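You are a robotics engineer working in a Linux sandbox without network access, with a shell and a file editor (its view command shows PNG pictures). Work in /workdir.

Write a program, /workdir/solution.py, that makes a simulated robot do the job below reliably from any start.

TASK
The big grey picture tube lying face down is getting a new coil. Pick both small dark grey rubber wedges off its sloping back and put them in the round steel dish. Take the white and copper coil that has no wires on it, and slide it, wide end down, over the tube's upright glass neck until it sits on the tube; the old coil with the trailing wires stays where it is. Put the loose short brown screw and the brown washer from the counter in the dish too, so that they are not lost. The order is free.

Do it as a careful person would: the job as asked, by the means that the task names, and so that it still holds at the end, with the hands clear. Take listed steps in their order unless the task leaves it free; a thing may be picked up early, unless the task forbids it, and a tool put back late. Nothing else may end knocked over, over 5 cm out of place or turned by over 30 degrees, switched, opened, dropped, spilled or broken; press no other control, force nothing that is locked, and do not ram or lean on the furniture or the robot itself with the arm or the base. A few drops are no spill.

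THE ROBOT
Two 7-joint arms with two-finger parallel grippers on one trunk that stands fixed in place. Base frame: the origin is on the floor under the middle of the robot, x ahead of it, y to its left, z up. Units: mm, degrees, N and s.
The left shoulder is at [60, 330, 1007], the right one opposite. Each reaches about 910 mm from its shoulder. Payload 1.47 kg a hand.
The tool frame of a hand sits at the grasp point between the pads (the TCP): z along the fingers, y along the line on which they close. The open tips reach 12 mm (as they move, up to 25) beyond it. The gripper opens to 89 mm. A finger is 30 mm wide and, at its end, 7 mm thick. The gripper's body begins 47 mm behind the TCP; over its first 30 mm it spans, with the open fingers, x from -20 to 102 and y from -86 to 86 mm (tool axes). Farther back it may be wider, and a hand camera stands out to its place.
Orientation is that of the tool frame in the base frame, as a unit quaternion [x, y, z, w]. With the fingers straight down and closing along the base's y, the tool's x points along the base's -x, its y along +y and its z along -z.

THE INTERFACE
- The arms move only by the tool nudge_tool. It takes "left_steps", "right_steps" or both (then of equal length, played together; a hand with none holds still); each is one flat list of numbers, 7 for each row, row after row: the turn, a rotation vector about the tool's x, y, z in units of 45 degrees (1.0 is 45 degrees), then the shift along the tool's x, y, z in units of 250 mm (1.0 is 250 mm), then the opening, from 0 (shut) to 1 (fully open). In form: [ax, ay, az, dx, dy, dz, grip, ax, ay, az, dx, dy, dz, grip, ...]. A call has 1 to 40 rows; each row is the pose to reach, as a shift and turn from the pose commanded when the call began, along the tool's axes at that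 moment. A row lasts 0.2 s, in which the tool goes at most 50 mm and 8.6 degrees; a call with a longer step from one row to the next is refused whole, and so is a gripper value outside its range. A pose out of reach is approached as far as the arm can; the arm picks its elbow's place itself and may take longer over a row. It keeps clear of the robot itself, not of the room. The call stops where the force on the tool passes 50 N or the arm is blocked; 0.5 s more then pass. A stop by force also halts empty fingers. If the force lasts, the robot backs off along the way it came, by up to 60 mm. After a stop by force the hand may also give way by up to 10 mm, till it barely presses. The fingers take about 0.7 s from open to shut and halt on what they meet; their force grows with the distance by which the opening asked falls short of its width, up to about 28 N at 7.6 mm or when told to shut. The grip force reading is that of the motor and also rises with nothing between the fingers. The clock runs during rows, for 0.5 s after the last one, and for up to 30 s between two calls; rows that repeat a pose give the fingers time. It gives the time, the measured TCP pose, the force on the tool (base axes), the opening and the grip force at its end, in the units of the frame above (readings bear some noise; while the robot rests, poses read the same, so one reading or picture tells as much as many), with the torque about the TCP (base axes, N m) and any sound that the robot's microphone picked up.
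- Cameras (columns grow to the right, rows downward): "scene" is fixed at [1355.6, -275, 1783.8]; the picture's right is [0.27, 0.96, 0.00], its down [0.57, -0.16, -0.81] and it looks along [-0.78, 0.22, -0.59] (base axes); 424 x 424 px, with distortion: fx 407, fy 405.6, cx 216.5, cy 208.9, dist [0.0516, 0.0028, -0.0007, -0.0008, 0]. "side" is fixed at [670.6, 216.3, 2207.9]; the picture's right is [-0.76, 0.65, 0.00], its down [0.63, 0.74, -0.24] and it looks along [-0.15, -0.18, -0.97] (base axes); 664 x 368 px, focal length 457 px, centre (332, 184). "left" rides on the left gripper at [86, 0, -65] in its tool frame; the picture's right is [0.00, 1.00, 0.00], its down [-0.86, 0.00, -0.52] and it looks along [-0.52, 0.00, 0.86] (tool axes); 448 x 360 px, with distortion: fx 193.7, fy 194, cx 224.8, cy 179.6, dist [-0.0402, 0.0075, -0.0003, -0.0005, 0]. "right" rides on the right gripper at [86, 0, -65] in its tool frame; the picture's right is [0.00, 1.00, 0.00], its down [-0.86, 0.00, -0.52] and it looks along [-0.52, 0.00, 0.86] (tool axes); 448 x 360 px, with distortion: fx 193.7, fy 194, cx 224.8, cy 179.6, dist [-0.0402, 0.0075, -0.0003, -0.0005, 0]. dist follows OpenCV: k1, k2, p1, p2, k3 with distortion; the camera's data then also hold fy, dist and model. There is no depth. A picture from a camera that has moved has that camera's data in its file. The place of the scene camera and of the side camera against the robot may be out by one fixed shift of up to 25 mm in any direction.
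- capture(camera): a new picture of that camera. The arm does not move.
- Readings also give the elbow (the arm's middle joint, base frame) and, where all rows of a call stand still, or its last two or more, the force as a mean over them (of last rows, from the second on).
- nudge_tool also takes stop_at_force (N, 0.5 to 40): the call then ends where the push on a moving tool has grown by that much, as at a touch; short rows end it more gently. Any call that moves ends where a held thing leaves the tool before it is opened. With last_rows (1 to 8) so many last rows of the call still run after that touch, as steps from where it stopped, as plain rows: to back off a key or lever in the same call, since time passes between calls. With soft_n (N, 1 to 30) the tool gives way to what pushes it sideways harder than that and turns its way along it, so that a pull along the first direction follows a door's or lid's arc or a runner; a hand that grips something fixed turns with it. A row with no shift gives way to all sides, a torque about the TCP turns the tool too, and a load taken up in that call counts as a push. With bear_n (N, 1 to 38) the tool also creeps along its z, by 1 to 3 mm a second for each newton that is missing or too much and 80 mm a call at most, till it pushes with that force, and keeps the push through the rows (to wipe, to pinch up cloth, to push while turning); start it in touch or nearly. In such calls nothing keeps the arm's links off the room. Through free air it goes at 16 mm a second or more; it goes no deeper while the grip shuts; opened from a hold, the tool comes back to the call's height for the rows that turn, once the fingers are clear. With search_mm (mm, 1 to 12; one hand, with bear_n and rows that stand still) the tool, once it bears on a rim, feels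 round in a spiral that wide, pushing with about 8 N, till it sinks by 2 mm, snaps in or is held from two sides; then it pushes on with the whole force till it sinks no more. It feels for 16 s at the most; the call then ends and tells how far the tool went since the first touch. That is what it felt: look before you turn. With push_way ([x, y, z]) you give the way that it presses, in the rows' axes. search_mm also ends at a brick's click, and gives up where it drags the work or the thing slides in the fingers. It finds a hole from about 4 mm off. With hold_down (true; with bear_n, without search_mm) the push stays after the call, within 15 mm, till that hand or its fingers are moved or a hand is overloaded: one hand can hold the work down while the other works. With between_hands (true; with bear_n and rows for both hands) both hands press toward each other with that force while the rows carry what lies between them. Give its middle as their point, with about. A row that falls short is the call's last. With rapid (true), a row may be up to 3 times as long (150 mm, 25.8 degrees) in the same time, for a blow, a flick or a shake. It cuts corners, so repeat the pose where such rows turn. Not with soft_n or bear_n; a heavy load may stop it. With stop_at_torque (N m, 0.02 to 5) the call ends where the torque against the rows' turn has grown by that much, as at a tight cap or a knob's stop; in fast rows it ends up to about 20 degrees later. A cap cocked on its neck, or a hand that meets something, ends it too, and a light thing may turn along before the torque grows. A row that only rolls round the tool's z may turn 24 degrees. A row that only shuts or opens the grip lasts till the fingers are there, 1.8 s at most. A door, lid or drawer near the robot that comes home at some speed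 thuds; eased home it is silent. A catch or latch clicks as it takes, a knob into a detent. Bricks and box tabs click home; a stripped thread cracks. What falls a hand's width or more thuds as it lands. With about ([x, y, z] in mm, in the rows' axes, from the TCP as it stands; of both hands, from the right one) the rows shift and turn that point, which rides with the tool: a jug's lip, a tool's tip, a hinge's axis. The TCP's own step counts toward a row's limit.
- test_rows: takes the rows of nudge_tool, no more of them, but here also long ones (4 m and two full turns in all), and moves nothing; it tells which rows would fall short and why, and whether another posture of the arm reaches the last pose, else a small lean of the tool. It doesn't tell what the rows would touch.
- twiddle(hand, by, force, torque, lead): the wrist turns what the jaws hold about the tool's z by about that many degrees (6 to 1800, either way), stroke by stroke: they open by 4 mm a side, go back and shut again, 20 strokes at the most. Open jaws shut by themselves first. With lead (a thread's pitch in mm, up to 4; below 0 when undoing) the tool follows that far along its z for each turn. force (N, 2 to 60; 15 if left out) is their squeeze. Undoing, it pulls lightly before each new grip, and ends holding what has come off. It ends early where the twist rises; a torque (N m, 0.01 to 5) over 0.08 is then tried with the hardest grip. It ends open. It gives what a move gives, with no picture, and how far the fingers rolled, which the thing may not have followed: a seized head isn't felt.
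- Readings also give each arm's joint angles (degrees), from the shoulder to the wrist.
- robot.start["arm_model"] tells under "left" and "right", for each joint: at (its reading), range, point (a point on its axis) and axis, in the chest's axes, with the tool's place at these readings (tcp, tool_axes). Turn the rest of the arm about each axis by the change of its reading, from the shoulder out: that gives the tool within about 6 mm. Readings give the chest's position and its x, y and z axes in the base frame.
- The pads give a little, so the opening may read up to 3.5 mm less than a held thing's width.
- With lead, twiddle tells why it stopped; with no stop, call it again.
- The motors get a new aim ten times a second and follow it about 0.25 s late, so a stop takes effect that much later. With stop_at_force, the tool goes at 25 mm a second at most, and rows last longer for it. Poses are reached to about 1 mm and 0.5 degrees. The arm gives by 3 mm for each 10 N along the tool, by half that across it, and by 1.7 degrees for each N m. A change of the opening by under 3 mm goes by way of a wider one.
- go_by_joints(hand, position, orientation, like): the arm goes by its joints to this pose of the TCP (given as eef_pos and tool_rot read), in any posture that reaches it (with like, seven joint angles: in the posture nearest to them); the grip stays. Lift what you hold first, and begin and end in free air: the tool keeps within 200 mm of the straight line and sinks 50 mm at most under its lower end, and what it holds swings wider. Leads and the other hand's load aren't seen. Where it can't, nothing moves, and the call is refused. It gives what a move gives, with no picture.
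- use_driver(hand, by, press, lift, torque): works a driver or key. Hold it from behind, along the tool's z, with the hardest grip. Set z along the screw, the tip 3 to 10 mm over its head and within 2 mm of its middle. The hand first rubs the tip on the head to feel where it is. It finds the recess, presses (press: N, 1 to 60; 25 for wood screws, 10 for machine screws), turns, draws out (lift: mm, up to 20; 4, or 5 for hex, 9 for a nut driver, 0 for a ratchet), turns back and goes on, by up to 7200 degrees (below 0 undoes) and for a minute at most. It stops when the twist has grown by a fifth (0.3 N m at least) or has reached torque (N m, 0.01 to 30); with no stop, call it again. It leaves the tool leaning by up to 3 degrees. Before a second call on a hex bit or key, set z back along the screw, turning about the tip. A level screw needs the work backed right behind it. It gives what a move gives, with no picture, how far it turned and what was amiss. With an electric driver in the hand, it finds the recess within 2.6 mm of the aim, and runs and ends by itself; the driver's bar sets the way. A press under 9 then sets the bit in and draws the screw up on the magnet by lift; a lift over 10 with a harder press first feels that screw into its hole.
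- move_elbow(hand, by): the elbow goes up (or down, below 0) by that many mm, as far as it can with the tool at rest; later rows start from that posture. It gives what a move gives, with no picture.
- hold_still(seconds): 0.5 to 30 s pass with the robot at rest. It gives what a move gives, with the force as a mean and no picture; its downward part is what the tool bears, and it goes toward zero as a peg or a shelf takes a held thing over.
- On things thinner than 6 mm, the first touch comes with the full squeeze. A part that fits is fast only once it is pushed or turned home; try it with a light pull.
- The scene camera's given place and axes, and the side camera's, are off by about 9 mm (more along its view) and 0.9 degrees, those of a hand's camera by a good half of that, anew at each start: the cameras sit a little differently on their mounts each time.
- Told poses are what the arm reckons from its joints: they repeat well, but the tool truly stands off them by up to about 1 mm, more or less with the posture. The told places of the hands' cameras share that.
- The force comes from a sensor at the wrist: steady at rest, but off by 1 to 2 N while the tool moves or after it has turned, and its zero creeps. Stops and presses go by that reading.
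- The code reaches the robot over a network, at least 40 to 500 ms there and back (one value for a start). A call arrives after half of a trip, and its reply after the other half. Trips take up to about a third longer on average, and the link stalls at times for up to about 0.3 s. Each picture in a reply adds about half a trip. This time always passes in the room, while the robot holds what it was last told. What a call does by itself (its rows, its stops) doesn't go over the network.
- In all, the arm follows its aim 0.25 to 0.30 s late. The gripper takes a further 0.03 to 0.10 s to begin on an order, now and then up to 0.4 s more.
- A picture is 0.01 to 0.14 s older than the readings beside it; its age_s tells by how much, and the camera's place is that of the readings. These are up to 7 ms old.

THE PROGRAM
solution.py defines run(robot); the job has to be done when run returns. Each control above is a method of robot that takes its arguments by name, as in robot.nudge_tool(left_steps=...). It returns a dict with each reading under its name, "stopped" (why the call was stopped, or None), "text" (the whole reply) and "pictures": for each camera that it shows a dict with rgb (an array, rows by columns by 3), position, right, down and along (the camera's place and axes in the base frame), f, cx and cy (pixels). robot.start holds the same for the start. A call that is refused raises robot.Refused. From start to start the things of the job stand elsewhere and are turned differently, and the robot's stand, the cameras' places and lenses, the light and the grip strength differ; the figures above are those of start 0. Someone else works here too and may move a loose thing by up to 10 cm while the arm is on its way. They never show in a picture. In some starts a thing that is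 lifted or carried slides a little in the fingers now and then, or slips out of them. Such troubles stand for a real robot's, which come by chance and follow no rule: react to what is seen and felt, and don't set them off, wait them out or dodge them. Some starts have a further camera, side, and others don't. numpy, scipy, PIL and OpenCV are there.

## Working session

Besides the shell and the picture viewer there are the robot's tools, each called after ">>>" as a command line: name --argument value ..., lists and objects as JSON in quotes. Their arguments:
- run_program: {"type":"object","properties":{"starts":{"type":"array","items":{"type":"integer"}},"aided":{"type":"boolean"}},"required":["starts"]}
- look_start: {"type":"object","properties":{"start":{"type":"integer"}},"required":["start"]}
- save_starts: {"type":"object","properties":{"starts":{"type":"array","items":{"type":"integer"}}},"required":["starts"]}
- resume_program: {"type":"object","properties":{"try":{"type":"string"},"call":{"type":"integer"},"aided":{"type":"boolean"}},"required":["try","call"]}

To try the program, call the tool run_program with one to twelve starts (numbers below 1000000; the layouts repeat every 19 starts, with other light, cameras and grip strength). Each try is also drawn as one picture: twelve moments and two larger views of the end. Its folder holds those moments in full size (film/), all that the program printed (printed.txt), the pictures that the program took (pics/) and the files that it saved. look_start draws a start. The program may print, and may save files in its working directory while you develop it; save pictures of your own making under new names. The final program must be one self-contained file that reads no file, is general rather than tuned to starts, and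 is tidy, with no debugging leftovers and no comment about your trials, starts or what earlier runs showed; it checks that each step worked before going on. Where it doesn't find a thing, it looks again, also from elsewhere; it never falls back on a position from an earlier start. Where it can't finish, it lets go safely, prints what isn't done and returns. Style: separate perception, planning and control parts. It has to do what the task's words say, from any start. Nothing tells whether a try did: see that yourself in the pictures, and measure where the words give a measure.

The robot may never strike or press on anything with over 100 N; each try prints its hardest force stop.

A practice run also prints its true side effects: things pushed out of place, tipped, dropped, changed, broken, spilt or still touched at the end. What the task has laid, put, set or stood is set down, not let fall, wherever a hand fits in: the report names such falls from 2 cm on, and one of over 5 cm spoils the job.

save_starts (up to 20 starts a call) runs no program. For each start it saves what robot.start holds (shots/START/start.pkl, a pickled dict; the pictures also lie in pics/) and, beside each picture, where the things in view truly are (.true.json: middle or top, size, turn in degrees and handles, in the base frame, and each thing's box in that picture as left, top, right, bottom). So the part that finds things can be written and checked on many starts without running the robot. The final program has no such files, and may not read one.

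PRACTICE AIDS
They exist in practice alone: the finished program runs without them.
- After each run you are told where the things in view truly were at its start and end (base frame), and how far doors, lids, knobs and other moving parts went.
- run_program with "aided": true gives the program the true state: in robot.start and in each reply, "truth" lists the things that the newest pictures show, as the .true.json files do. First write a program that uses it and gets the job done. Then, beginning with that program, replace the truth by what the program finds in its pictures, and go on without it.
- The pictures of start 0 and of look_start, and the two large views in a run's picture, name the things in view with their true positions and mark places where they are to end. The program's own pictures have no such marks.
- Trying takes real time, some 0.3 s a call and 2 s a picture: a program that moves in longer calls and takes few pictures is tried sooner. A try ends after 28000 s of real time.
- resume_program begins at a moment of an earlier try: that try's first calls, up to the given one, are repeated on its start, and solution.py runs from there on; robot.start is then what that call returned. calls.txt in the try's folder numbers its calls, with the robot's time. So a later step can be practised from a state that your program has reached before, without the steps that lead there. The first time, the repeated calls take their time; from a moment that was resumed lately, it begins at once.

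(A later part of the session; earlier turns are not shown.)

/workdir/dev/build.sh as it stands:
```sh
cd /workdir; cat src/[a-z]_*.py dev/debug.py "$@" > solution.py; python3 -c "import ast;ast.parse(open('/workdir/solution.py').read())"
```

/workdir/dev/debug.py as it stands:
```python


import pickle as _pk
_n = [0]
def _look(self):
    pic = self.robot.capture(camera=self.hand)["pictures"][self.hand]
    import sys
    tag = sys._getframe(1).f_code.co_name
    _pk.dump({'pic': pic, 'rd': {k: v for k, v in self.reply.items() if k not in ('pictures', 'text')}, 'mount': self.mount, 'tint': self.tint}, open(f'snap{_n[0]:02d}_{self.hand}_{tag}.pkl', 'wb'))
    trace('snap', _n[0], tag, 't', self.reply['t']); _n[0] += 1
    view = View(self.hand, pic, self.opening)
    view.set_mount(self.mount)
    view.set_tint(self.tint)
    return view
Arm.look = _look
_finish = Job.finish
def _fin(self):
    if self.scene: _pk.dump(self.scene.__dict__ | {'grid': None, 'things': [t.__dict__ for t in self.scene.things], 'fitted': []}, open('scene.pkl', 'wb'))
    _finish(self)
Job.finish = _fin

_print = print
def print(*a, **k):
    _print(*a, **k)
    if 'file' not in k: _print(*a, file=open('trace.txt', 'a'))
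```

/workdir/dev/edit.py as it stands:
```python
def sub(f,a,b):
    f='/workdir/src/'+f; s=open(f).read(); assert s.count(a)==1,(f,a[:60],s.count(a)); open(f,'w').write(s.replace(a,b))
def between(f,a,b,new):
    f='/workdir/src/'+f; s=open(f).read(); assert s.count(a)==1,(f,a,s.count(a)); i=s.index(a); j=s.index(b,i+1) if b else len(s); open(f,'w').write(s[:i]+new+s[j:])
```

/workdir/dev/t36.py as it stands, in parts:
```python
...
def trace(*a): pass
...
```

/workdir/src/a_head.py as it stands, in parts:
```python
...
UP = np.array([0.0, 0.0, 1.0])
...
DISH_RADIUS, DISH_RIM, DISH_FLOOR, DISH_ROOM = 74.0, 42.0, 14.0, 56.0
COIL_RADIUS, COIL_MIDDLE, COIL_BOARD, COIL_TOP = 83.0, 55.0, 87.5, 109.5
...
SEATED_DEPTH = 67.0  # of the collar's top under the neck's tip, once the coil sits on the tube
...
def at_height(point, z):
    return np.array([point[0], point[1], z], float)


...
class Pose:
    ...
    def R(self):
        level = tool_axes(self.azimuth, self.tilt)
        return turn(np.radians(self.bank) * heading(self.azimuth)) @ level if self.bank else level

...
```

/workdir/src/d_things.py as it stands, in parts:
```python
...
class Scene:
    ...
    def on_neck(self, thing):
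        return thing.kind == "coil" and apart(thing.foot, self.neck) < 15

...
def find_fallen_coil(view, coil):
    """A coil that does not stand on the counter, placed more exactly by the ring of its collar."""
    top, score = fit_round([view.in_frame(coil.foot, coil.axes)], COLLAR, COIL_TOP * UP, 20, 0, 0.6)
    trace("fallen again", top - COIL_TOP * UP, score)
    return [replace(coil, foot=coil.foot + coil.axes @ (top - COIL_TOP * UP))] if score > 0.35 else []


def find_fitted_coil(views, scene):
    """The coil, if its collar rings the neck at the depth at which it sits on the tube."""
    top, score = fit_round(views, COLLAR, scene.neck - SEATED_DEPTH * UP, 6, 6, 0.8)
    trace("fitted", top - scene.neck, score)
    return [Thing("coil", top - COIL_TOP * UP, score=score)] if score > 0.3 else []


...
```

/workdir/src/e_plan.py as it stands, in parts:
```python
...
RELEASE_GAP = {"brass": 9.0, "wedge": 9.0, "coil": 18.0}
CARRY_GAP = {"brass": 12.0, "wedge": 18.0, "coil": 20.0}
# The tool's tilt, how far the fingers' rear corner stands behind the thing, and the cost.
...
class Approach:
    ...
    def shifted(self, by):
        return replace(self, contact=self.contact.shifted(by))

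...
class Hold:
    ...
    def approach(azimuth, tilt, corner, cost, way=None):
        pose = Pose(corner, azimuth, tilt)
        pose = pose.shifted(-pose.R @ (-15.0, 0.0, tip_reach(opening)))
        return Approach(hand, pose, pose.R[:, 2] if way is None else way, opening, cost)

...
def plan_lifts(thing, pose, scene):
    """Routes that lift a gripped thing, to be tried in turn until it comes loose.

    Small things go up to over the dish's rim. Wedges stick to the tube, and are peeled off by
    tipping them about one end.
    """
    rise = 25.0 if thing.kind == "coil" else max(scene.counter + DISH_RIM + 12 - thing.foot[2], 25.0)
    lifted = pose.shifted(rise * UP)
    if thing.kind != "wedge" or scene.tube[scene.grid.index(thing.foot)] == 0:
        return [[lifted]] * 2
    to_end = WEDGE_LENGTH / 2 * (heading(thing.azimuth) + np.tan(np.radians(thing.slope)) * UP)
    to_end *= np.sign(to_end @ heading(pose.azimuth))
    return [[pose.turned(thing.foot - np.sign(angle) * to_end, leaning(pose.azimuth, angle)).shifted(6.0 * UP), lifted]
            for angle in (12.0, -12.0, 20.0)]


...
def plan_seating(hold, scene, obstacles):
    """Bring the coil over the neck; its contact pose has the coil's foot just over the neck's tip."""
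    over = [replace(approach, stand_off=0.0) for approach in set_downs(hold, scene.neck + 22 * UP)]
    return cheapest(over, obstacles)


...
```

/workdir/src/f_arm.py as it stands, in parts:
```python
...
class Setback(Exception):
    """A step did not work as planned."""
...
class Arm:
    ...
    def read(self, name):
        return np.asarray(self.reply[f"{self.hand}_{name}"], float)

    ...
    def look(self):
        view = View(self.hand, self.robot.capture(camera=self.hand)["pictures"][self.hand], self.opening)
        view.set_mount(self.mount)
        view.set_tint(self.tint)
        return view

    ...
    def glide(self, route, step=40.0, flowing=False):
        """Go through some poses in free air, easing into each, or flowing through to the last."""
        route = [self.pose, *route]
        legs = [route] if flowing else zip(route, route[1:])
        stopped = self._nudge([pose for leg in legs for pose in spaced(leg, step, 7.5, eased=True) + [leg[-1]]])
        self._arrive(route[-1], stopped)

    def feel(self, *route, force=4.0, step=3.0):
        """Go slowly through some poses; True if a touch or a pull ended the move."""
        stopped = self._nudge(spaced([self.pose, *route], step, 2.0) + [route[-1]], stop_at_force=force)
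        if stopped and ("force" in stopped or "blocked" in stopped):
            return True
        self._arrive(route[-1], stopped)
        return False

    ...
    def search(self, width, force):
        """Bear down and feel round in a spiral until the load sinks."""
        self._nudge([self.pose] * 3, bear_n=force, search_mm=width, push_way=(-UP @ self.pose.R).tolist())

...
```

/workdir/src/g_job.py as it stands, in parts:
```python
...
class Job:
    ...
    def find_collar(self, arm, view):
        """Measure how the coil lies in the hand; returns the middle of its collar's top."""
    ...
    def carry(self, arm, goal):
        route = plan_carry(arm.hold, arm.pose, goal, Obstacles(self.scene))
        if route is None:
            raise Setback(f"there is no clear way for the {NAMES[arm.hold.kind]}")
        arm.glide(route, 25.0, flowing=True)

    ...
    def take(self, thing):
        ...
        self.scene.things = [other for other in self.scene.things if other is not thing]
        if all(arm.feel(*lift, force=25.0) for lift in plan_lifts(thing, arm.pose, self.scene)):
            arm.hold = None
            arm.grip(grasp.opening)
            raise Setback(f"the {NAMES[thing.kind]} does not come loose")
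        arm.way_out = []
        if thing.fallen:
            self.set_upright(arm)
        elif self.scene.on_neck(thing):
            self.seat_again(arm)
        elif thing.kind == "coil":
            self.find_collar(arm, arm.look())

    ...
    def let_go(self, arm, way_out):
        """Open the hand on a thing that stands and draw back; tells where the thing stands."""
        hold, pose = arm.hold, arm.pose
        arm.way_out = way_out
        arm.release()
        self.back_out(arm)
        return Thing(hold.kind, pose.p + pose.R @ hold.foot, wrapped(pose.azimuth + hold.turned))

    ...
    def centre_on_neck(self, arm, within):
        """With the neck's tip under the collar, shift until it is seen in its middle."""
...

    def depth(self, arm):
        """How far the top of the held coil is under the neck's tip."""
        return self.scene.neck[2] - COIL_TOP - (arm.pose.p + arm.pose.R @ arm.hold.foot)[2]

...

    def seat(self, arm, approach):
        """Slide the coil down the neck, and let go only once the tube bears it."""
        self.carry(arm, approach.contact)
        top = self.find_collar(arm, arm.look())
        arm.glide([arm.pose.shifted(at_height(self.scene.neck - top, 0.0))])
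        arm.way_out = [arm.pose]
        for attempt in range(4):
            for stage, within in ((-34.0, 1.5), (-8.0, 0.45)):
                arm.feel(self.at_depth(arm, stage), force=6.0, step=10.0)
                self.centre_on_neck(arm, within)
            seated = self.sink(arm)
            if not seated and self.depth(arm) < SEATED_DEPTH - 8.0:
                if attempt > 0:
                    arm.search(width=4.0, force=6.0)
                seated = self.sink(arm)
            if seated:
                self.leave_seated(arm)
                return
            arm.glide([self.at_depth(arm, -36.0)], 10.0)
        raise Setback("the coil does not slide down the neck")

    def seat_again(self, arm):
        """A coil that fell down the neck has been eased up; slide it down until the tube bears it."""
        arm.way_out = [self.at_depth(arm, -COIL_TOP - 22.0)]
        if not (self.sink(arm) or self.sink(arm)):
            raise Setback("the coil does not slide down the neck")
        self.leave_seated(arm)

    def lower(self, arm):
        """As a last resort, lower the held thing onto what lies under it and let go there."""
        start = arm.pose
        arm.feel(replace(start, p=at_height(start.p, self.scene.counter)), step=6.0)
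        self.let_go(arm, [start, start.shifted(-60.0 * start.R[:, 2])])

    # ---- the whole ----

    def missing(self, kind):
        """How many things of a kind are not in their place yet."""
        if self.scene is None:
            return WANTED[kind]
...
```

View /workdir/runs/040_start35/film.png

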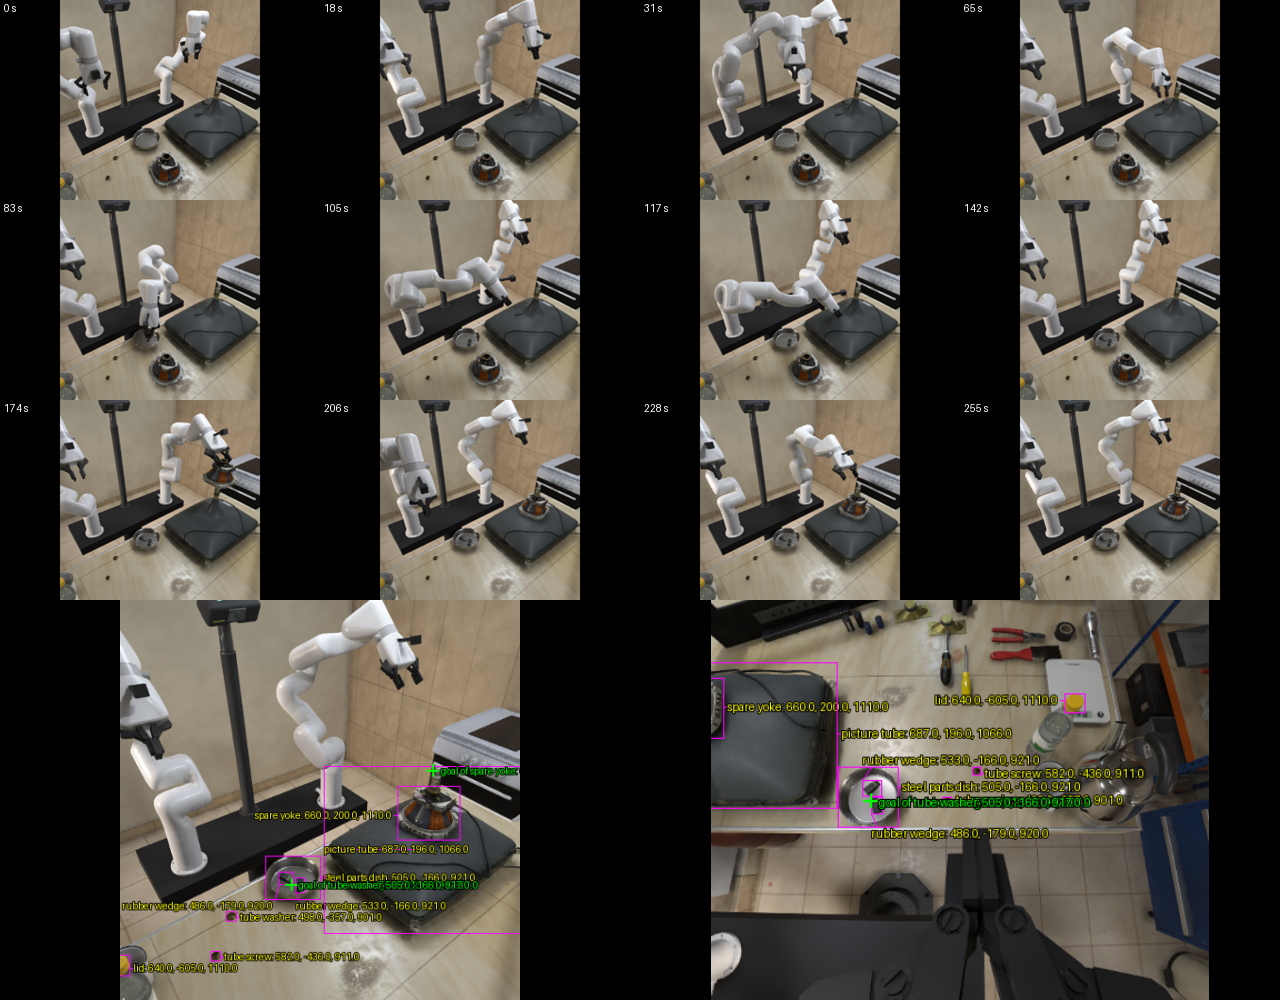

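```bash
cd /workdir && python3 - <<'E'
exec(open('dev/edit.py').read())
sub('g_job.py','''        elif self.scene.on_neck(thing):
            self.seat_again(arm)
''','')
between('g_job.py','    def depth(self, arm):','    def lower(self, arm):','''    def seat(self, arm, approach):
        """Slide the coil down the neck, and let go only once the tube bears it."""
        neck = self.scene.neck

        def depth():
            pose = arm.pose
            return neck[2] - COIL_TOP - (pose.p + pose.R @ arm.hold.foot)[2]

        def at_depth(wanted):
            return arm.pose.shifted((depth() - wanted) * UP)

        def sink():
            return arm.feel(at_depth(SEATED_DEPTH + 14.0), force=5.0)

        self.carry(arm, approach.contact)
        arm.glide([arm.pose.shifted(at_height(neck - self.find_collar(arm, arm.look()), 0.0))])
        arm.way_out = [arm.pose]
        for attempt in range(4):
            for stage, within in ((-34.0, 1.5), (-8.0, 0.45)):
                arm.feel(at_depth(stage), force=6.0, step=10.0)
                self.centre_on_neck(arm, within)
            touched = sink()
            if touched and depth() < SEATED_DEPTH - 8.0:
                if attempt > 0:
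                    arm.search(width=4.0, force=6.0)
                touched = sink()
            trace("seat", touched, depth())
            if touched and abs(depth() - SEATED_DEPTH) < 8.0:
                break
            arm.glide([at_depth(-36.0)], 10.0)
        else:
            raise Setback("the coil does not slide down the neck")
        self.coil_seated = True
        self.let_go(arm, [arm.pose.shifted(-90.0 * arm.pose.R[:, 2])])
        self.scene.fitted = find_fitted_coil([arm.look()], self.scene)
        if not self.scene.fitted:
            raise Setback("the coil is not to be seen on the tube")

''')
sub('e_plan.py','''    Small things go up to over the dish's rim. Wedges stick to the tube, and are peeled off by
    tipping them about one end.
    """
    rise = 25.0 if thing.kind == "coil" else max(scene.counter + DISH_RIM + 12 - thing.foot[2], 25.0)
    lifted = pose.shifted(rise * UP)
''','''    Small things go up to over the dish's rim, and a coil that fell down the neck comes right off it.
    Wedges stick to the tube, and are peeled off by tipping them about one end.
    """
    level = (scene.neck[2] + OVER_NECK if scene.on_neck(thing) else
             scene.counter + (DISH_RIM + 12) * (thing.kind != "coil"))
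    lifted = pose.shifted(max(level - thing.foot[2], 25.0) * UP)
''')
sub('e_plan.py','scene.neck + 22 * UP)]','scene.neck + OVER_NECK * UP)]')
sub('e_plan.py','''CARRY_GAP = {''','''OVER_NECK = 22.0  # of the coil's foot, before it goes down
CARRY_GAP = {''')
sub('d_things.py','(top - COIL_TOP * UP))] if score > 0.35 else []','(top - COIL_TOP * UP))] if score > 0.3 else []')
E
sh dev/build.sh dev/x7.py
```

```text
(no output)
```

>>> resume_program --try "026_start35" --call 76

```text
start 35: the program ran to its end; ended at 278 s after 56 calls; force stops 0; side effects: spare yoke was dropped, not set down; picture: runs/041_start35/film.png
truly, at the start (base frame, mm): rubber wedge middle [573.0, 227.0, 1050.0], turned 163.0 degrees; steel parts dish middle [505.0, -166.0, 921.0], turned 29.0 degrees; rubber wedge middle [626.0, 116.0, 1052.0], turned -112.0 degrees; spare yoke middle [720.0, -195.0, 955.0], turned -101.0 degrees; picture tube middle [687.0, 196.0, 1066.0], turned -90.0 degrees; tube screw middle [582.0, -436.0, 911.0], turned -121.0 degrees; tube washer middle [498.0, -357.0, 901.0], turned 59.0 degrees; lid middle [640.0, -605.0, 1110.0], turned -90.0 degrees
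truly, at the end (base frame, mm): rubber wedge middle [533.0, -166.0, 921.0], turned 134.0 degrees; steel parts dish middle [505.0, -166.0, 921.0], turned 29.0 degrees; rubber wedge middle [486.0, -179.0, 920.0], turned -161.0 degrees; spare yoke middle [660.0, 200.0, 1110.0], turned -81.0 degrees; picture tube middle [687.0, 196.0, 1066.0], turned -90.0 degrees; tube screw middle [582.0, -436.0, 911.0], turned -121.0 degrees; tube washer middle [498.0, -357.0, 901.0], turned 59.0 degrees; lid middle [640.0, -605.0, 1110.0], turned -90.0 degrees
Done: the coil sits on the tube; the wedges, the screw and the washer are in the dish.
```

```bash
cd /workdir && grep -v "^snap" runs/041_start35/trace.txt | cut -c1-170 | grep -v "^   [lr] .* 0.0 \[" | head -90; grep -l "dropped" runs/*/* 2>/dev/null | head; ls runs/041_start35 | grep -v snap
```

```text
collar [ 1.4  1.4 -4.5] 0.98
   l [ 652.9  199.9 1366.1] -12 60 57.8 [ 0.  -0.4 -4.9] 
collar [ 1.4 -0.4  0. ] 0.97
   l [ 652.6  200.4 1365.8] -12 60 57.8 [ 0.   0.2 -5. ] 
fitted [ -1.2  -0.5 -68.5] 0.58
dish [ 505.4 -165.7] 0.62
survey [('coil', [659.0, 199.0, 1054.0])] {'wedge': [1200.0, 1169.0], 'brass': [450.0, 450.0]}
grasp coil left [ 652.6  200.7 1162.9] -12.3 60 0.0
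   l [ 576.1  217.6 1243.4] -12 60 73.3 [-0.1  0.3 -0.1] 
fallen again [0.6 0.8 0. ] 0.72
   l [ 653.1  201.4 1198.9] -12 60 73.3 [0.2 0.2 0.1] 
fallen again [-1.3 -0.4  0. ] 0.47
   l [ 652.1  200.6 1199.1] -12 60 73.3 [0.5 0.  0. ] 
   l [ 651.4  201.9 1164.7] -12 60 73.3 [-0.4  0.2  1. ] stopped in row 15 (left hand): the force on the tool changed by as much as was asked; the 
touch True -1.84
   l [ 651.5  201.2 1168.5] -12 60 73.3 [-0.3  0.2 -0.2] 
held 59.3
   l [ 652.   202.1 1287.1] -13 60 59.3 [ 0.1  0.2 -4.5] 
   l [ 651.4  199.2 1369.3] -12 60 59.3 [-0.2  0.1 -4.7] 
collar [ 2.5  2.4 -1.5] 0.97
   l [ 651.   199.3 1367.8] -12 60 59.3 [ 0.1  0.1 -4.8] 
collar [-0.3 -0.2  1.5] 0.97
   l [ 651.   199.3 1367.7] -12 60 59.3 [-0.2 -0.1 -4.7] 
   l [ 650.6  199.2 1269. ] -12 60 59.3 [ 0.4  0.  -4.9] 
collar [ 0.7 -0.3 -1.5] 0.98
tip [ -0.5   0.2 -32.6] 0.9
   l [ 650.7  198.2 1244.9] -12 60 59.3 [-0.1  0.3 -4.7] 
collar [-0.4  0.2  0. ] 0.98
tip [ 0.1  1.  -8.5] 0.96
   l [ 650.9  199.5 1244.4] -13 60 59.3 [-0.2 -0.1 -4.4] 
collar [0.6 0.1 0. ] 0.98
tip [-0.5 -0.3 -8. ] 0.97
   l [ 650.2  199.4 1244. ] -13 60 59.3 [-0.3  0.  -4.5] 
collar [-0.3 -0.1  0. ] 0.98
tip [ 0.4 -0.2 -7.6] 0.96
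   l [ 650.   199.7 1169.2] -12 60 59.3 [ 0.5  0.1 -2.2] stopped in row 29 (left hand): the force on the tool changed by as much as was asked; the 
seat True 67.14
   l [ 573.9  216.4 1213.5] -12 60 77.5 [ 0.3 -0.1 -0.3] 
fitted [ -3.9   0.9 -61. ] 0.67
   l [ 359.4  398.8 1351.1] 0 45 77.5 [-0.2 -0.6  0.7] 
Done: the coil sits on the tube; the wedges, the screw and the washer are in the dish.
runs/024_start24/solution.py
runs/025_start25/solution.py
runs/025_start26/solution.py
runs/025_start28/solution.py
runs/025_start29/solution.py
runs/026_start30/solution.py
runs/026_start31/solution.py
runs/026_start32/solution.py
runs/026_start33/solution.py
runs/026_start34/solution.py
calls.txt
film
film.png
pics
printed.txt
scene.pkl
solution.py
trace.txt
```

```bash
cd /workdir && sh dev/build.sh && mkdir -p bak/src_042 && cp src/*.py bak/src_042/
```

```text
(no output)
```

>>> run_program --starts '[57,58,59,60,61,62,63,64,65,66,67,68]'

```text
start 57: the program ran to its end; ended at 297 s after 133 calls; force stops 0; side effects: none; picture: runs/042_start57/film.png
truly, at the start (base frame, mm): rubber wedge middle [573.0, 277.0, 1050.0], turned 163.0 degrees; steel parts dish middle [619.0, -139.0, 921.0], turned -92.0 degrees; rubber wedge middle [626.0, 166.0, 1052.0], turned -112.0 degrees; spare yoke middle [817.0, -90.0, 955.0], turned -86.0 degrees; picture tube middle [687.0, 246.0, 1066.0], turned -90.0 degrees; tube screw middle [636.0, -439.0, 911.0], turned -169.0 degrees; tube washer middle [483.0, -455.0, 901.0], turned -43.0 degrees; lid middle [640.0, -555.0, 1110.0], turned -90.0 degrees; enamel mug middle [520.0, -555.0, 940.0], turned -180.0 degrees
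truly, at the end (base frame, mm): rubber wedge middle [647.0, -140.0, 921.0], turned 142.0 degrees; steel parts dish middle [619.0, -139.0, 921.0], turned -92.0 degrees; rubber wedge middle [598.0, -153.0, 920.0], turned -162.0 degrees; spare yoke middle [660.0, 250.0, 1110.0], turned -76.0 degrees; picture tube middle [687.0, 246.0, 1066.0], turned -90.0 degrees; tube screw middle [634.0, -162.0, 925.0], turned -146.0 degrees; tube washer middle [616.0, -114.0, 915.0], turned -145.0 degrees; lid middle [640.0, -555.0, 1110.0], turned -90.0 degrees
truly, parts that move: kitchen scale tare button slides from 0 (shut) to 2 (open) mm: -0 at the start, -0 to -0 on the way, -0 at the end
Done: the coil sits on the tube; the wedges, the screw and the washer are in the dish.

start 58: the program ran to its end; ended at 616 s after 316 calls; force stops 0; side effects: spare yoke was dropped, not set down; picture: runs/042_start58/film.png
truly, at the start (base frame, mm): rubber wedge middle [523.0, 327.0, 1050.0], turned 163.0 degrees; steel parts dish middle [521.0, -96.0, 921.0], turned 86.0 degrees; rubber wedge middle [576.0, 216.0, 1052.0], turned -112.0 degrees; spare yoke middle [786.0, -89.0, 955.0], turned 146.0 degrees; picture tube middle [637.0, 296.0, 1066.0], turned -90.0 degrees; tube screw middle [484.0, -394.0, 911.0], turned 101.0 degrees; tube washer middle [564.0, -422.0, 901.0], turned 97.0 degrees; lid middle [590.0, -505.0, 1110.0], turned -90.0 degrees; enamel mug middle [470.0, -505.0, 940.0], turned -180.0 degrees; water bottle middle [590.0, -505.0, 1006.0], turned -90.0 degrees; kettle lid middle [478.0, -655.0, 1037.0], turned 180.0 degrees; degaussing lead middle [675.0, 333.0, 1006.0]; stove kettle middle [495.0, -655.0, 1012.0], turned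 180.0 degrees
truly, at the end (base frame, mm): rubber wedge middle [549.0, -98.0, 921.0], turned 139.0 degrees; steel parts dish middle [521.0, -96.0, 921.0], turned 86.0 degrees; rubber wedge middle [497.0, -110.0, 920.0], turned -154.0 degrees; spare yoke middle [610.0, 300.0, 1110.0], turned 162.0 degrees; picture tube middle [637.0, 296.0, 1066.0], turned -90.0 degrees; tube screw middle [484.0, -394.0, 911.0], turned 101.0 degrees; tube washer middle [559.0, -422.0, 901.0], turned 98.0 degrees; lid middle [590.0, -505.0, 1110.0], turned -90.0 degrees; kettle lid middle [478.0, -655.0, 1037.0], turned 180.0 degrees; water bottle middle [590.0, -505.0, 1006.0], turned -90.0 degrees; enamel mug middle [470.0, -505.0, 940.0], turned -180.0 degrees
truly, parts that move: kitchen scale tare button slides from 0 (shut) to 2 (open) mm: -0 at the start, -0 to -0 on the way, -0 at the end
Setback: the coil slipped out of the fingers.
Setback: the coil slipped out of the fingers.
Setback: the screw or washer slipped out of the fingers.
Setback: no hand can get at the screw or washer.
Setback: no hand can get at the screw or washer.
Setback: no hand can get at the screw or washer.
Setback: no hand can get at the screw or washer.
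Setback: no hand can get at the screw or washer.
Setback: no hand can get at the screw or washer.
Setback: no hand can get at the screw or washer.
Not in place: 2 x screw or washer.

start 59: the program ran to its end; ended at 283 s after 126 calls; force stops 0; side effects: none; picture: runs/042_start59/film.png
truly, at the start (base frame, mm): rubber wedge middle [573.0, 377.0, 1050.0], turned 163.0 degrees; steel parts dish middle [501.0, -1.0, 921.0], turned 178.0 degrees; rubber wedge middle [626.0, 266.0, 1052.0], turned -112.0 degrees; spare yoke middle [721.0, -131.0, 955.0], turned 35.0 degrees; picture tube middle [687.0, 346.0, 1066.0], turned -90.0 degrees; tube screw middle [672.0, -336.0, 911.0], turned -118.0 degrees; tube washer middle [575.0, -213.0, 901.0], turned 46.0 degrees; lid middle [640.0, -455.0, 1110.0], turned -90.0 degrees; enamel mug middle [520.0, -455.0, 940.0], turned -180.0 degrees; kettle lid middle [528.0, -605.0, 1037.0], turned 180.0 degrees; water bottle middle [640.0, -455.0, 1006.0], turned -90.0 degrees; stove kettle middle [545.0, -605.0, 1012.0], turned 180.0 degrees
truly, at the end (base frame, mm): rubber wedge middle [529.0, -1.0, 921.0], turned 145.0 degrees; steel parts dish middle [501.0, -1.0, 921.0], turned 178.0 degrees; rubber wedge middle [479.0, 13.0, 920.0], turned 141.0 degrees; spare yoke middle [660.0, 350.0, 1110.0], turned 72.0 degrees; picture tube middle [687.0, 346.0, 1066.0], turned -90.0 degrees; tube screw middle [514.0, -22.0, 925.0], turned -82.0 degrees; tube washer middle [488.0, -27.0, 915.0], turned 69.0 degrees; lid middle [640.0, -455.0, 1110.0], turned -90.0 degrees; kettle lid middle [528.0, -605.0, 1037.0], turned 180.0 degrees
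Done: the coil sits on the tube; the wedges, the screw and the washer are in the dish.

start 60: the program ran to its end; ended at 363 s after 151 calls; force stops 0; side effects: none; picture: runs/042_start60/film.png
truly, at the start (base frame, mm): rubber wedge middle [623.0, 227.0, 1050.0], turned 163.0 degrees; steel parts dish middle [586.0, -299.0, 921.0], turned 67.0 degrees; rubber wedge middle [676.0, 116.0, 1052.0], turned -112.0 degrees; spare yoke middle [893.0, -213.0, 955.0], turned 108.0 degrees; picture tube middle [737.0, 196.0, 1066.0], turned -90.0 degrees; tube screw middle [572.0, -479.0, 911.0], turned -106.0 degrees; tube washer middle [700.0, -313.0, 901.0], turned 69.0 degrees
truly, at the end (base frame, mm): rubber wedge middle [578.0, -287.0, 921.0], turned 131.0 degrees; steel parts dish middle [586.0, -299.0, 921.0], turned 67.0 degrees; rubber wedge middle [583.0, -327.0, 920.0], turned -180.0 degrees; spare yoke middle [710.0, 200.0, 1110.0], turned 126.0 degrees; picture tube middle [737.0, 196.0, 1066.0], turned -90.0 degrees; tube screw middle [608.0, -298.0, 925.0], turned -72.0 degrees; tube washer middle [597.0, -274.0, 915.0], turned 21.0 degrees
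truly, parts that move: kitchen scale tare button slides from 0 (shut) to 2 (open) mm: -0 at the start, -0 to -0 on the way, -0 at the end
Done: the coil sits on the tube; the wedges, the screw and the washer are in the dish.

start 61: the program ran to its end; ended at 311 s after 144 calls; force stops 0; side effects: none; picture: runs/042_start61/film.png
truly, at the start (base frame, mm): rubber wedge middle [573.0, 277.0, 1050.0], turned 163.0 degrees; steel parts dish middle [494.0, -238.0, 921.0], turned 60.0 degrees; rubber wedge middle [626.0, 166.0, 1052.0], turned -112.0 degrees; spare yoke middle [847.0, -127.0, 955.0], turned 158.0 degrees; picture tube middle [687.0, 246.0, 1066.0], turned -90.0 degrees; tube screw middle [631.0, -322.0, 911.0], turned 62.0 degrees; tube washer middle [561.0, -427.0, 901.0], turned -60.0 degrees; lid middle [640.0, -555.0, 1110.0], turned -90.0 degrees; enamel mug middle [520.0, -555.0, 940.0], turned -180.0 degrees
truly, at the end (base frame, mm): rubber wedge middle [471.0, -227.0, 921.0], turned 126.0 degrees; steel parts dish middle [494.0, -238.0, 921.0], turned 60.0 degrees; rubber wedge middle [522.0, -238.0, 920.0], turned -169.0 degrees; spare yoke middle [660.0, 250.0, 1110.0], turned -166.0 degrees; picture tube middle [687.0, 246.0, 1066.0], turned -90.0 degrees; tube screw middle [503.0, -264.0, 926.0], turned 62.0 degrees; tube washer middle [502.0, -219.0, 915.0], turned -56.0 degrees; lid middle [640.0, -555.0, 1110.0], turned -90.0 degrees
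truly, parts that move: kitchen scale tare button slides from 0 (shut) to 2 (open) mm: -0 at the start, -0 to -0 on the way, -0 at the end
Done: the coil sits on the tube; the wedges, the screw and the washer are in the dish.

start 62: the program ran to its end; ended at 303 s after 130 calls; force stops 0; side effects: none; picture: runs/042_start62/film.png
truly, at the start (base frame, mm): rubber wedge middle [573.0, 327.0, 1050.0], turned 163.0 degrees; steel parts dish middle [497.0, -81.0, 921.0], turned 111.0 degrees; rubber wedge middle [626.0, 216.0, 1052.0], turned -112.0 degrees; spare yoke middle [798.0, -48.0, 955.0], turned -11.0 degrees; picture tube middle [687.0, 296.0, 1066.0], turned -90.0 degrees; tube screw middle [632.0, 21.0, 911.0], turned 141.0 degrees; tube washer middle [542.0, -295.0, 901.0], turned -17.0 degrees; lid middle [640.0, -505.0, 1110.0], turned -90.0 degrees; enamel mug middle [520.0, -505.0, 940.0], turned -180.0 degrees; kettle lid middle [528.0, -655.0, 1037.0], turned 180.0 degrees; water bottle middle [640.0, -505.0, 1006.0], turned -90.0 degrees
truly, at the end (base frame, mm): rubber wedge middle [526.0, -81.0, 921.0], turned 138.0 degrees; steel parts dish middle [497.0, -81.0, 921.0], turned 111.0 degrees; rubber wedge middle [477.0, -95.0, 920.0], turned 179.0 degrees; spare yoke middle [660.0, 301.0, 1110.0], turned 1.0 degrees; picture tube middle [687.0, 296.0, 1066.0], turned -90.0 degrees; tube screw middle [513.0, -105.0, 925.0], turned 70.0 degrees; tube washer middle [496.0, -60.0, 915.0], turned 46.0 degrees; lid middle [640.0, -505.0, 1110.0], turned -90.0 degrees; kettle lid middle [528.0, -655.0, 1037.0], turned 180.0 degrees
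Done: the coil sits on the tube; the wedges, the screw and the washer are in the dish.

start 63: the program ran to its end; ended at 326 s after 127 calls; force stops 0; side effects: none; picture: runs/042_start63/film.png
truly, at the start (base frame, mm): rubber wedge middle [573.0, 277.0, 1050.0], turned 163.0 degrees; steel parts dish middle [497.0, -130.0, 921.0], turned 163.0 degrees; rubber wedge middle [626.0, 166.0, 1052.0], turned -112.0 degrees; spare yoke middle [758.0, -143.0, 955.0], turned -37.0 degrees; picture tube middle [687.0, 246.0, 1066.0], turned -90.0 degrees; tube screw middle [489.0, -443.0, 911.0], turned 63.0 degrees; tube washer middle [593.0, -316.0, 901.0], turned 92.0 degrees; lid middle [640.0, -555.0, 1110.0], turned -90.0 degrees; enamel mug middle [520.0, -555.0, 940.0], turned -180.0 degrees
truly, at the end (base frame, mm): rubber wedge middle [524.0, -131.0, 921.0], turned 135.0 degrees; steel parts dish middle [497.0, -130.0, 921.0], turned 163.0 degrees; rubber wedge middle [477.0, -144.0, 920.0], turned -157.0 degrees; spare yoke middle [660.0, 250.0, 1110.0], turned -20.0 degrees; picture tube middle [687.0, 246.0, 1066.0], turned -90.0 degrees; tube screw middle [516.0, -157.0, 925.0], turned -5.0 degrees; tube washer middle [497.0, -107.0, 915.0], turned 118.0 degrees; lid middle [640.0, -555.0, 1110.0], turned -90.0 degrees
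truly, parts that move: kitchen scale tare button slides from 0 (shut) to 2 (open) mm: -0 at the start, -0 to -0 on the way, -0 at the end
Done: the coil sits on the tube; the wedges, the screw and the washer are in the dish.

start 64: the program ran to its end; ended at 323 s after 149 calls; force stops 0; side effects: none; picture: runs/042_start64/film.png
truly, at the start (base frame, mm): rubber wedge middle [623.0, 227.0, 1050.0], turned 163.0 degrees; steel parts dish middle [626.0, -190.0, 921.0], turned 79.0 degrees; rubber wedge middle [676.0, 116.0, 1052.0], turned -112.0 degrees; spare yoke middle [876.0, -162.0, 955.0], turned -145.0 degrees; picture tube middle [737.0, 196.0, 1066.0], turned -90.0 degrees; tube screw middle [540.0, -478.0, 911.0], turned -77.0 degrees; tube washer middle [605.0, -412.0, 901.0], turned 101.0 degrees
truly, at the end (base frame, mm): rubber wedge middle [606.0, -174.0, 921.0], turned 136.0 degrees; steel parts dish middle [626.0, -190.0, 921.0], turned 79.0 degrees; rubber wedge middle [651.0, -176.0, 920.0], turned 162.0 degrees; spare yoke middle [710.0, 201.0, 1110.0], turned -131.0 degrees; picture tube middle [737.0, 196.0, 1066.0], turned -90.0 degrees; tube screw middle [639.0, -213.0, 925.0], turned -56.0 degrees; tube washer middle [610.0, -216.0, 915.0], turned 136.0 degrees
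truly, parts that move: kitchen scale tare button slides from 0 (shut) to 2 (open) mm: -0 at the start, -0 to -0 on the way, -0 at the end
Done: the coil sits on the tube; the wedges, the screw and the washer are in the dish.

start 65: the program ran to its end; ended at 273 s after 125 calls; force stops 0; side effects: none; picture: runs/042_start65/film.png
truly, at the start (base frame, mm): rubber wedge middle [623.0, 277.0, 1050.0], turned 163.0 degrees; steel parts dish middle [550.0, -212.0, 921.0], turned 58.0 degrees; rubber wedge middle [676.0, 166.0, 1052.0], turned -112.0 degrees; spare yoke middle [752.0, -221.0, 955.0], turned -82.0 degrees; picture tube middle [737.0, 246.0, 1066.0], turned -90.0 degrees; tube screw middle [542.0, -363.0, 911.0], turned -50.0 degrees; tube washer middle [712.0, -329.0, 901.0], turned -24.0 degrees; degaussing lead middle [775.0, 283.0, 1006.0]; lid middle [690.0, -555.0, 1110.0], turned -90.0 degrees
truly, at the end (base frame, mm): rubber wedge middle [579.0, -213.0, 921.0], turned 134.0 degrees; steel parts dish middle [550.0, -212.0, 921.0], turned 58.0 degrees; rubber wedge middle [529.0, -232.0, 920.0], turned -165.0 degrees; spare yoke middle [710.0, 250.0, 1110.0], turned -43.0 degrees; picture tube middle [737.0, 246.0, 1066.0], turned -90.0 degrees; tube screw middle [527.0, -200.0, 925.0], turned -29.0 degrees; tube washer middle [550.0, -182.0, 915.0], turned -67.0 degrees; lid middle [690.0, -555.0, 1110.0], turned -90.0 degrees
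Done: the coil sits on the tube; the wedges, the screw and the washer are in the dish.

start 66: the program ran to its end; ended at 288 s after 136 calls; force stops 0; side effects: none; picture: runs/042_start66/film.png
truly, at the start (base frame, mm): rubber wedge middle [573.0, 327.0, 1050.0], turned 163.0 degrees; steel parts dish middle [502.0, -76.0, 921.0], turned 67.0 degrees; rubber wedge middle [626.0, 216.0, 1052.0], turned -112.0 degrees; spare yoke middle [820.0, -46.0, 955.0], turned 95.0 degrees; picture tube middle [687.0, 296.0, 1066.0], turned -90.0 degrees; tube screw middle [655.0, -226.0, 911.0], turned 157.0 degrees; tube washer middle [662.0, -357.0, 901.0], turned 148.0 degrees; lid middle [640.0, -505.0, 1110.0], turned -90.0 degrees; enamel mug middle [520.0, -505.0, 940.0], turned -180.0 degrees; kettle lid middle [528.0, -655.0, 1037.0], turned 180.0 degrees; water bottle middle [640.0, -505.0, 1006.0], turned -90.0 degrees
truly, at the end (base frame, mm): rubber wedge middle [531.0, -76.0, 921.0], turned 138.0 degrees; steel parts dish middle [502.0, -76.0, 921.0], turned 67.0 degrees; rubber wedge middle [481.0, -97.0, 920.0], turned -146.0 degrees; spare yoke middle [661.0, 300.0, 1110.0], turned 104.0 degrees; picture tube middle [687.0, 296.0, 1066.0], turned -90.0 degrees; tube screw middle [520.0, -109.0, 925.0], turned 169.0 degrees; tube washer middle [479.0, -63.0, 915.0], turned 167.0 degrees; lid middle [640.0, -505.0, 1110.0], turned -90.0 degrees; kettle lid middle [528.0, -655.0, 1037.0], turned 180.0 degrees
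Done: the coil sits on the tube; the wedges, the screw and the washer are in the dish.

start 67: the program ran to its end; ended at 613 s after 261 calls; force stops 0; side effects: none; picture: runs/042_start67/film.png
truly, at the start (base frame, mm): rubber wedge middle [573.0, 277.0, 1050.0], turned 163.0 degrees; steel parts dish middle [537.0, -135.0, 921.0], turned -86.0 degrees; rubber wedge middle [626.0, 166.0, 1052.0], turned -112.0 degrees; spare yoke middle [838.0, -119.0, 955.0], turned 62.0 degrees; picture tube middle [687.0, 246.0, 1066.0], turned -90.0 degrees; tube screw middle [654.0, -406.0, 911.0], turned -69.0 degrees; tube washer middle [605.0, -303.0, 901.0], turned 18.0 degrees; lid middle [640.0, -555.0, 1110.0], turned -90.0 degrees; enamel mug middle [520.0, -555.0, 940.0], turned -180.0 degrees
truly, at the end (base frame, mm): rubber wedge middle [565.0, -135.0, 921.0], turned 139.0 degrees; steel parts dish middle [537.0, -135.0, 921.0], turned -86.0 degrees; rubber wedge middle [516.0, -150.0, 920.0], turned -158.0 degrees; spare yoke middle [660.0, 250.0, 1110.0], turned 60.0 degrees; picture tube middle [687.0, 246.0, 1066.0], turned -90.0 degrees; tube screw middle [532.0, -105.0, 925.0], turned 80.0 degrees; tube washer middle [512.0, -119.0, 915.0], turned 10.0 degrees; lid middle [640.0, -555.0, 1110.0], turned -90.0 degrees
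truly, parts that move: kitchen scale tare button slides from 0 (shut) to 2 (open) mm: -0 at the start, -0 to -0 on the way, -0 at the end
Setback: the coil slipped out of the fingers.
Setback: the fingers did not close on the screw or washer.
Setback: the screw or washer slipped out of the fingers.
Setback: the screw or washer slipped out of the fingers.
Done: the coil sits on the tube; the wedges, the screw and the washer are in the dish.

start 68: the program ran to its end; ended at 293 s after 142 calls; force stops 0; side effects: none; picture: runs/042_start68/film.png
truly, at the start (base frame, mm): rubber wedge middle [623.0, 327.0, 1050.0], turned 163.0 degrees; steel parts dish middle [612.0, -61.0, 921.0], turned -180.0 degrees; rubber wedge middle [676.0, 216.0, 1052.0], turned -112.0 degrees; spare yoke middle [871.0, -70.0, 955.0], turned -179.0 degrees; picture tube middle [737.0, 296.0, 1066.0], turned -90.0 degrees; tube screw middle [541.0, -355.0, 911.0], turned -68.0 degrees; tube washer middle [613.0, -179.0, 901.0], turned -64.0 degrees; lid middle [690.0, -505.0, 1110.0], turned -90.0 degrees; enamel mug middle [570.0, -505.0, 940.0], turned -180.0 degrees
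truly, at the end (base frame, mm): rubber wedge middle [640.0, -63.0, 921.0], turned 146.0 degrees; steel parts dish middle [612.0, -61.0, 921.0], turned -180.0 degrees; rubber wedge middle [589.0, -77.0, 920.0], turned -156.0 degrees; spare yoke middle [710.0, 300.0, 1110.0], turned -152.0 degrees; picture tube middle [737.0, 296.0, 1066.0], turned -90.0 degrees; tube screw middle [612.0, -93.0, 925.0], turned -41.0 degrees; tube washer middle [586.0, -52.0, 915.0], turned -73.0 degrees; lid middle [690.0, -505.0, 1110.0], turned -90.0 degrees
truly, parts that move: kitchen scale tare button slides from 0 (shut) to 2 (open) mm: -0 at the start, -0 to -0 on the way, -0 at the end
Done: the coil sits on the tube; the wedges, the screw and the washer are in the dish.
```

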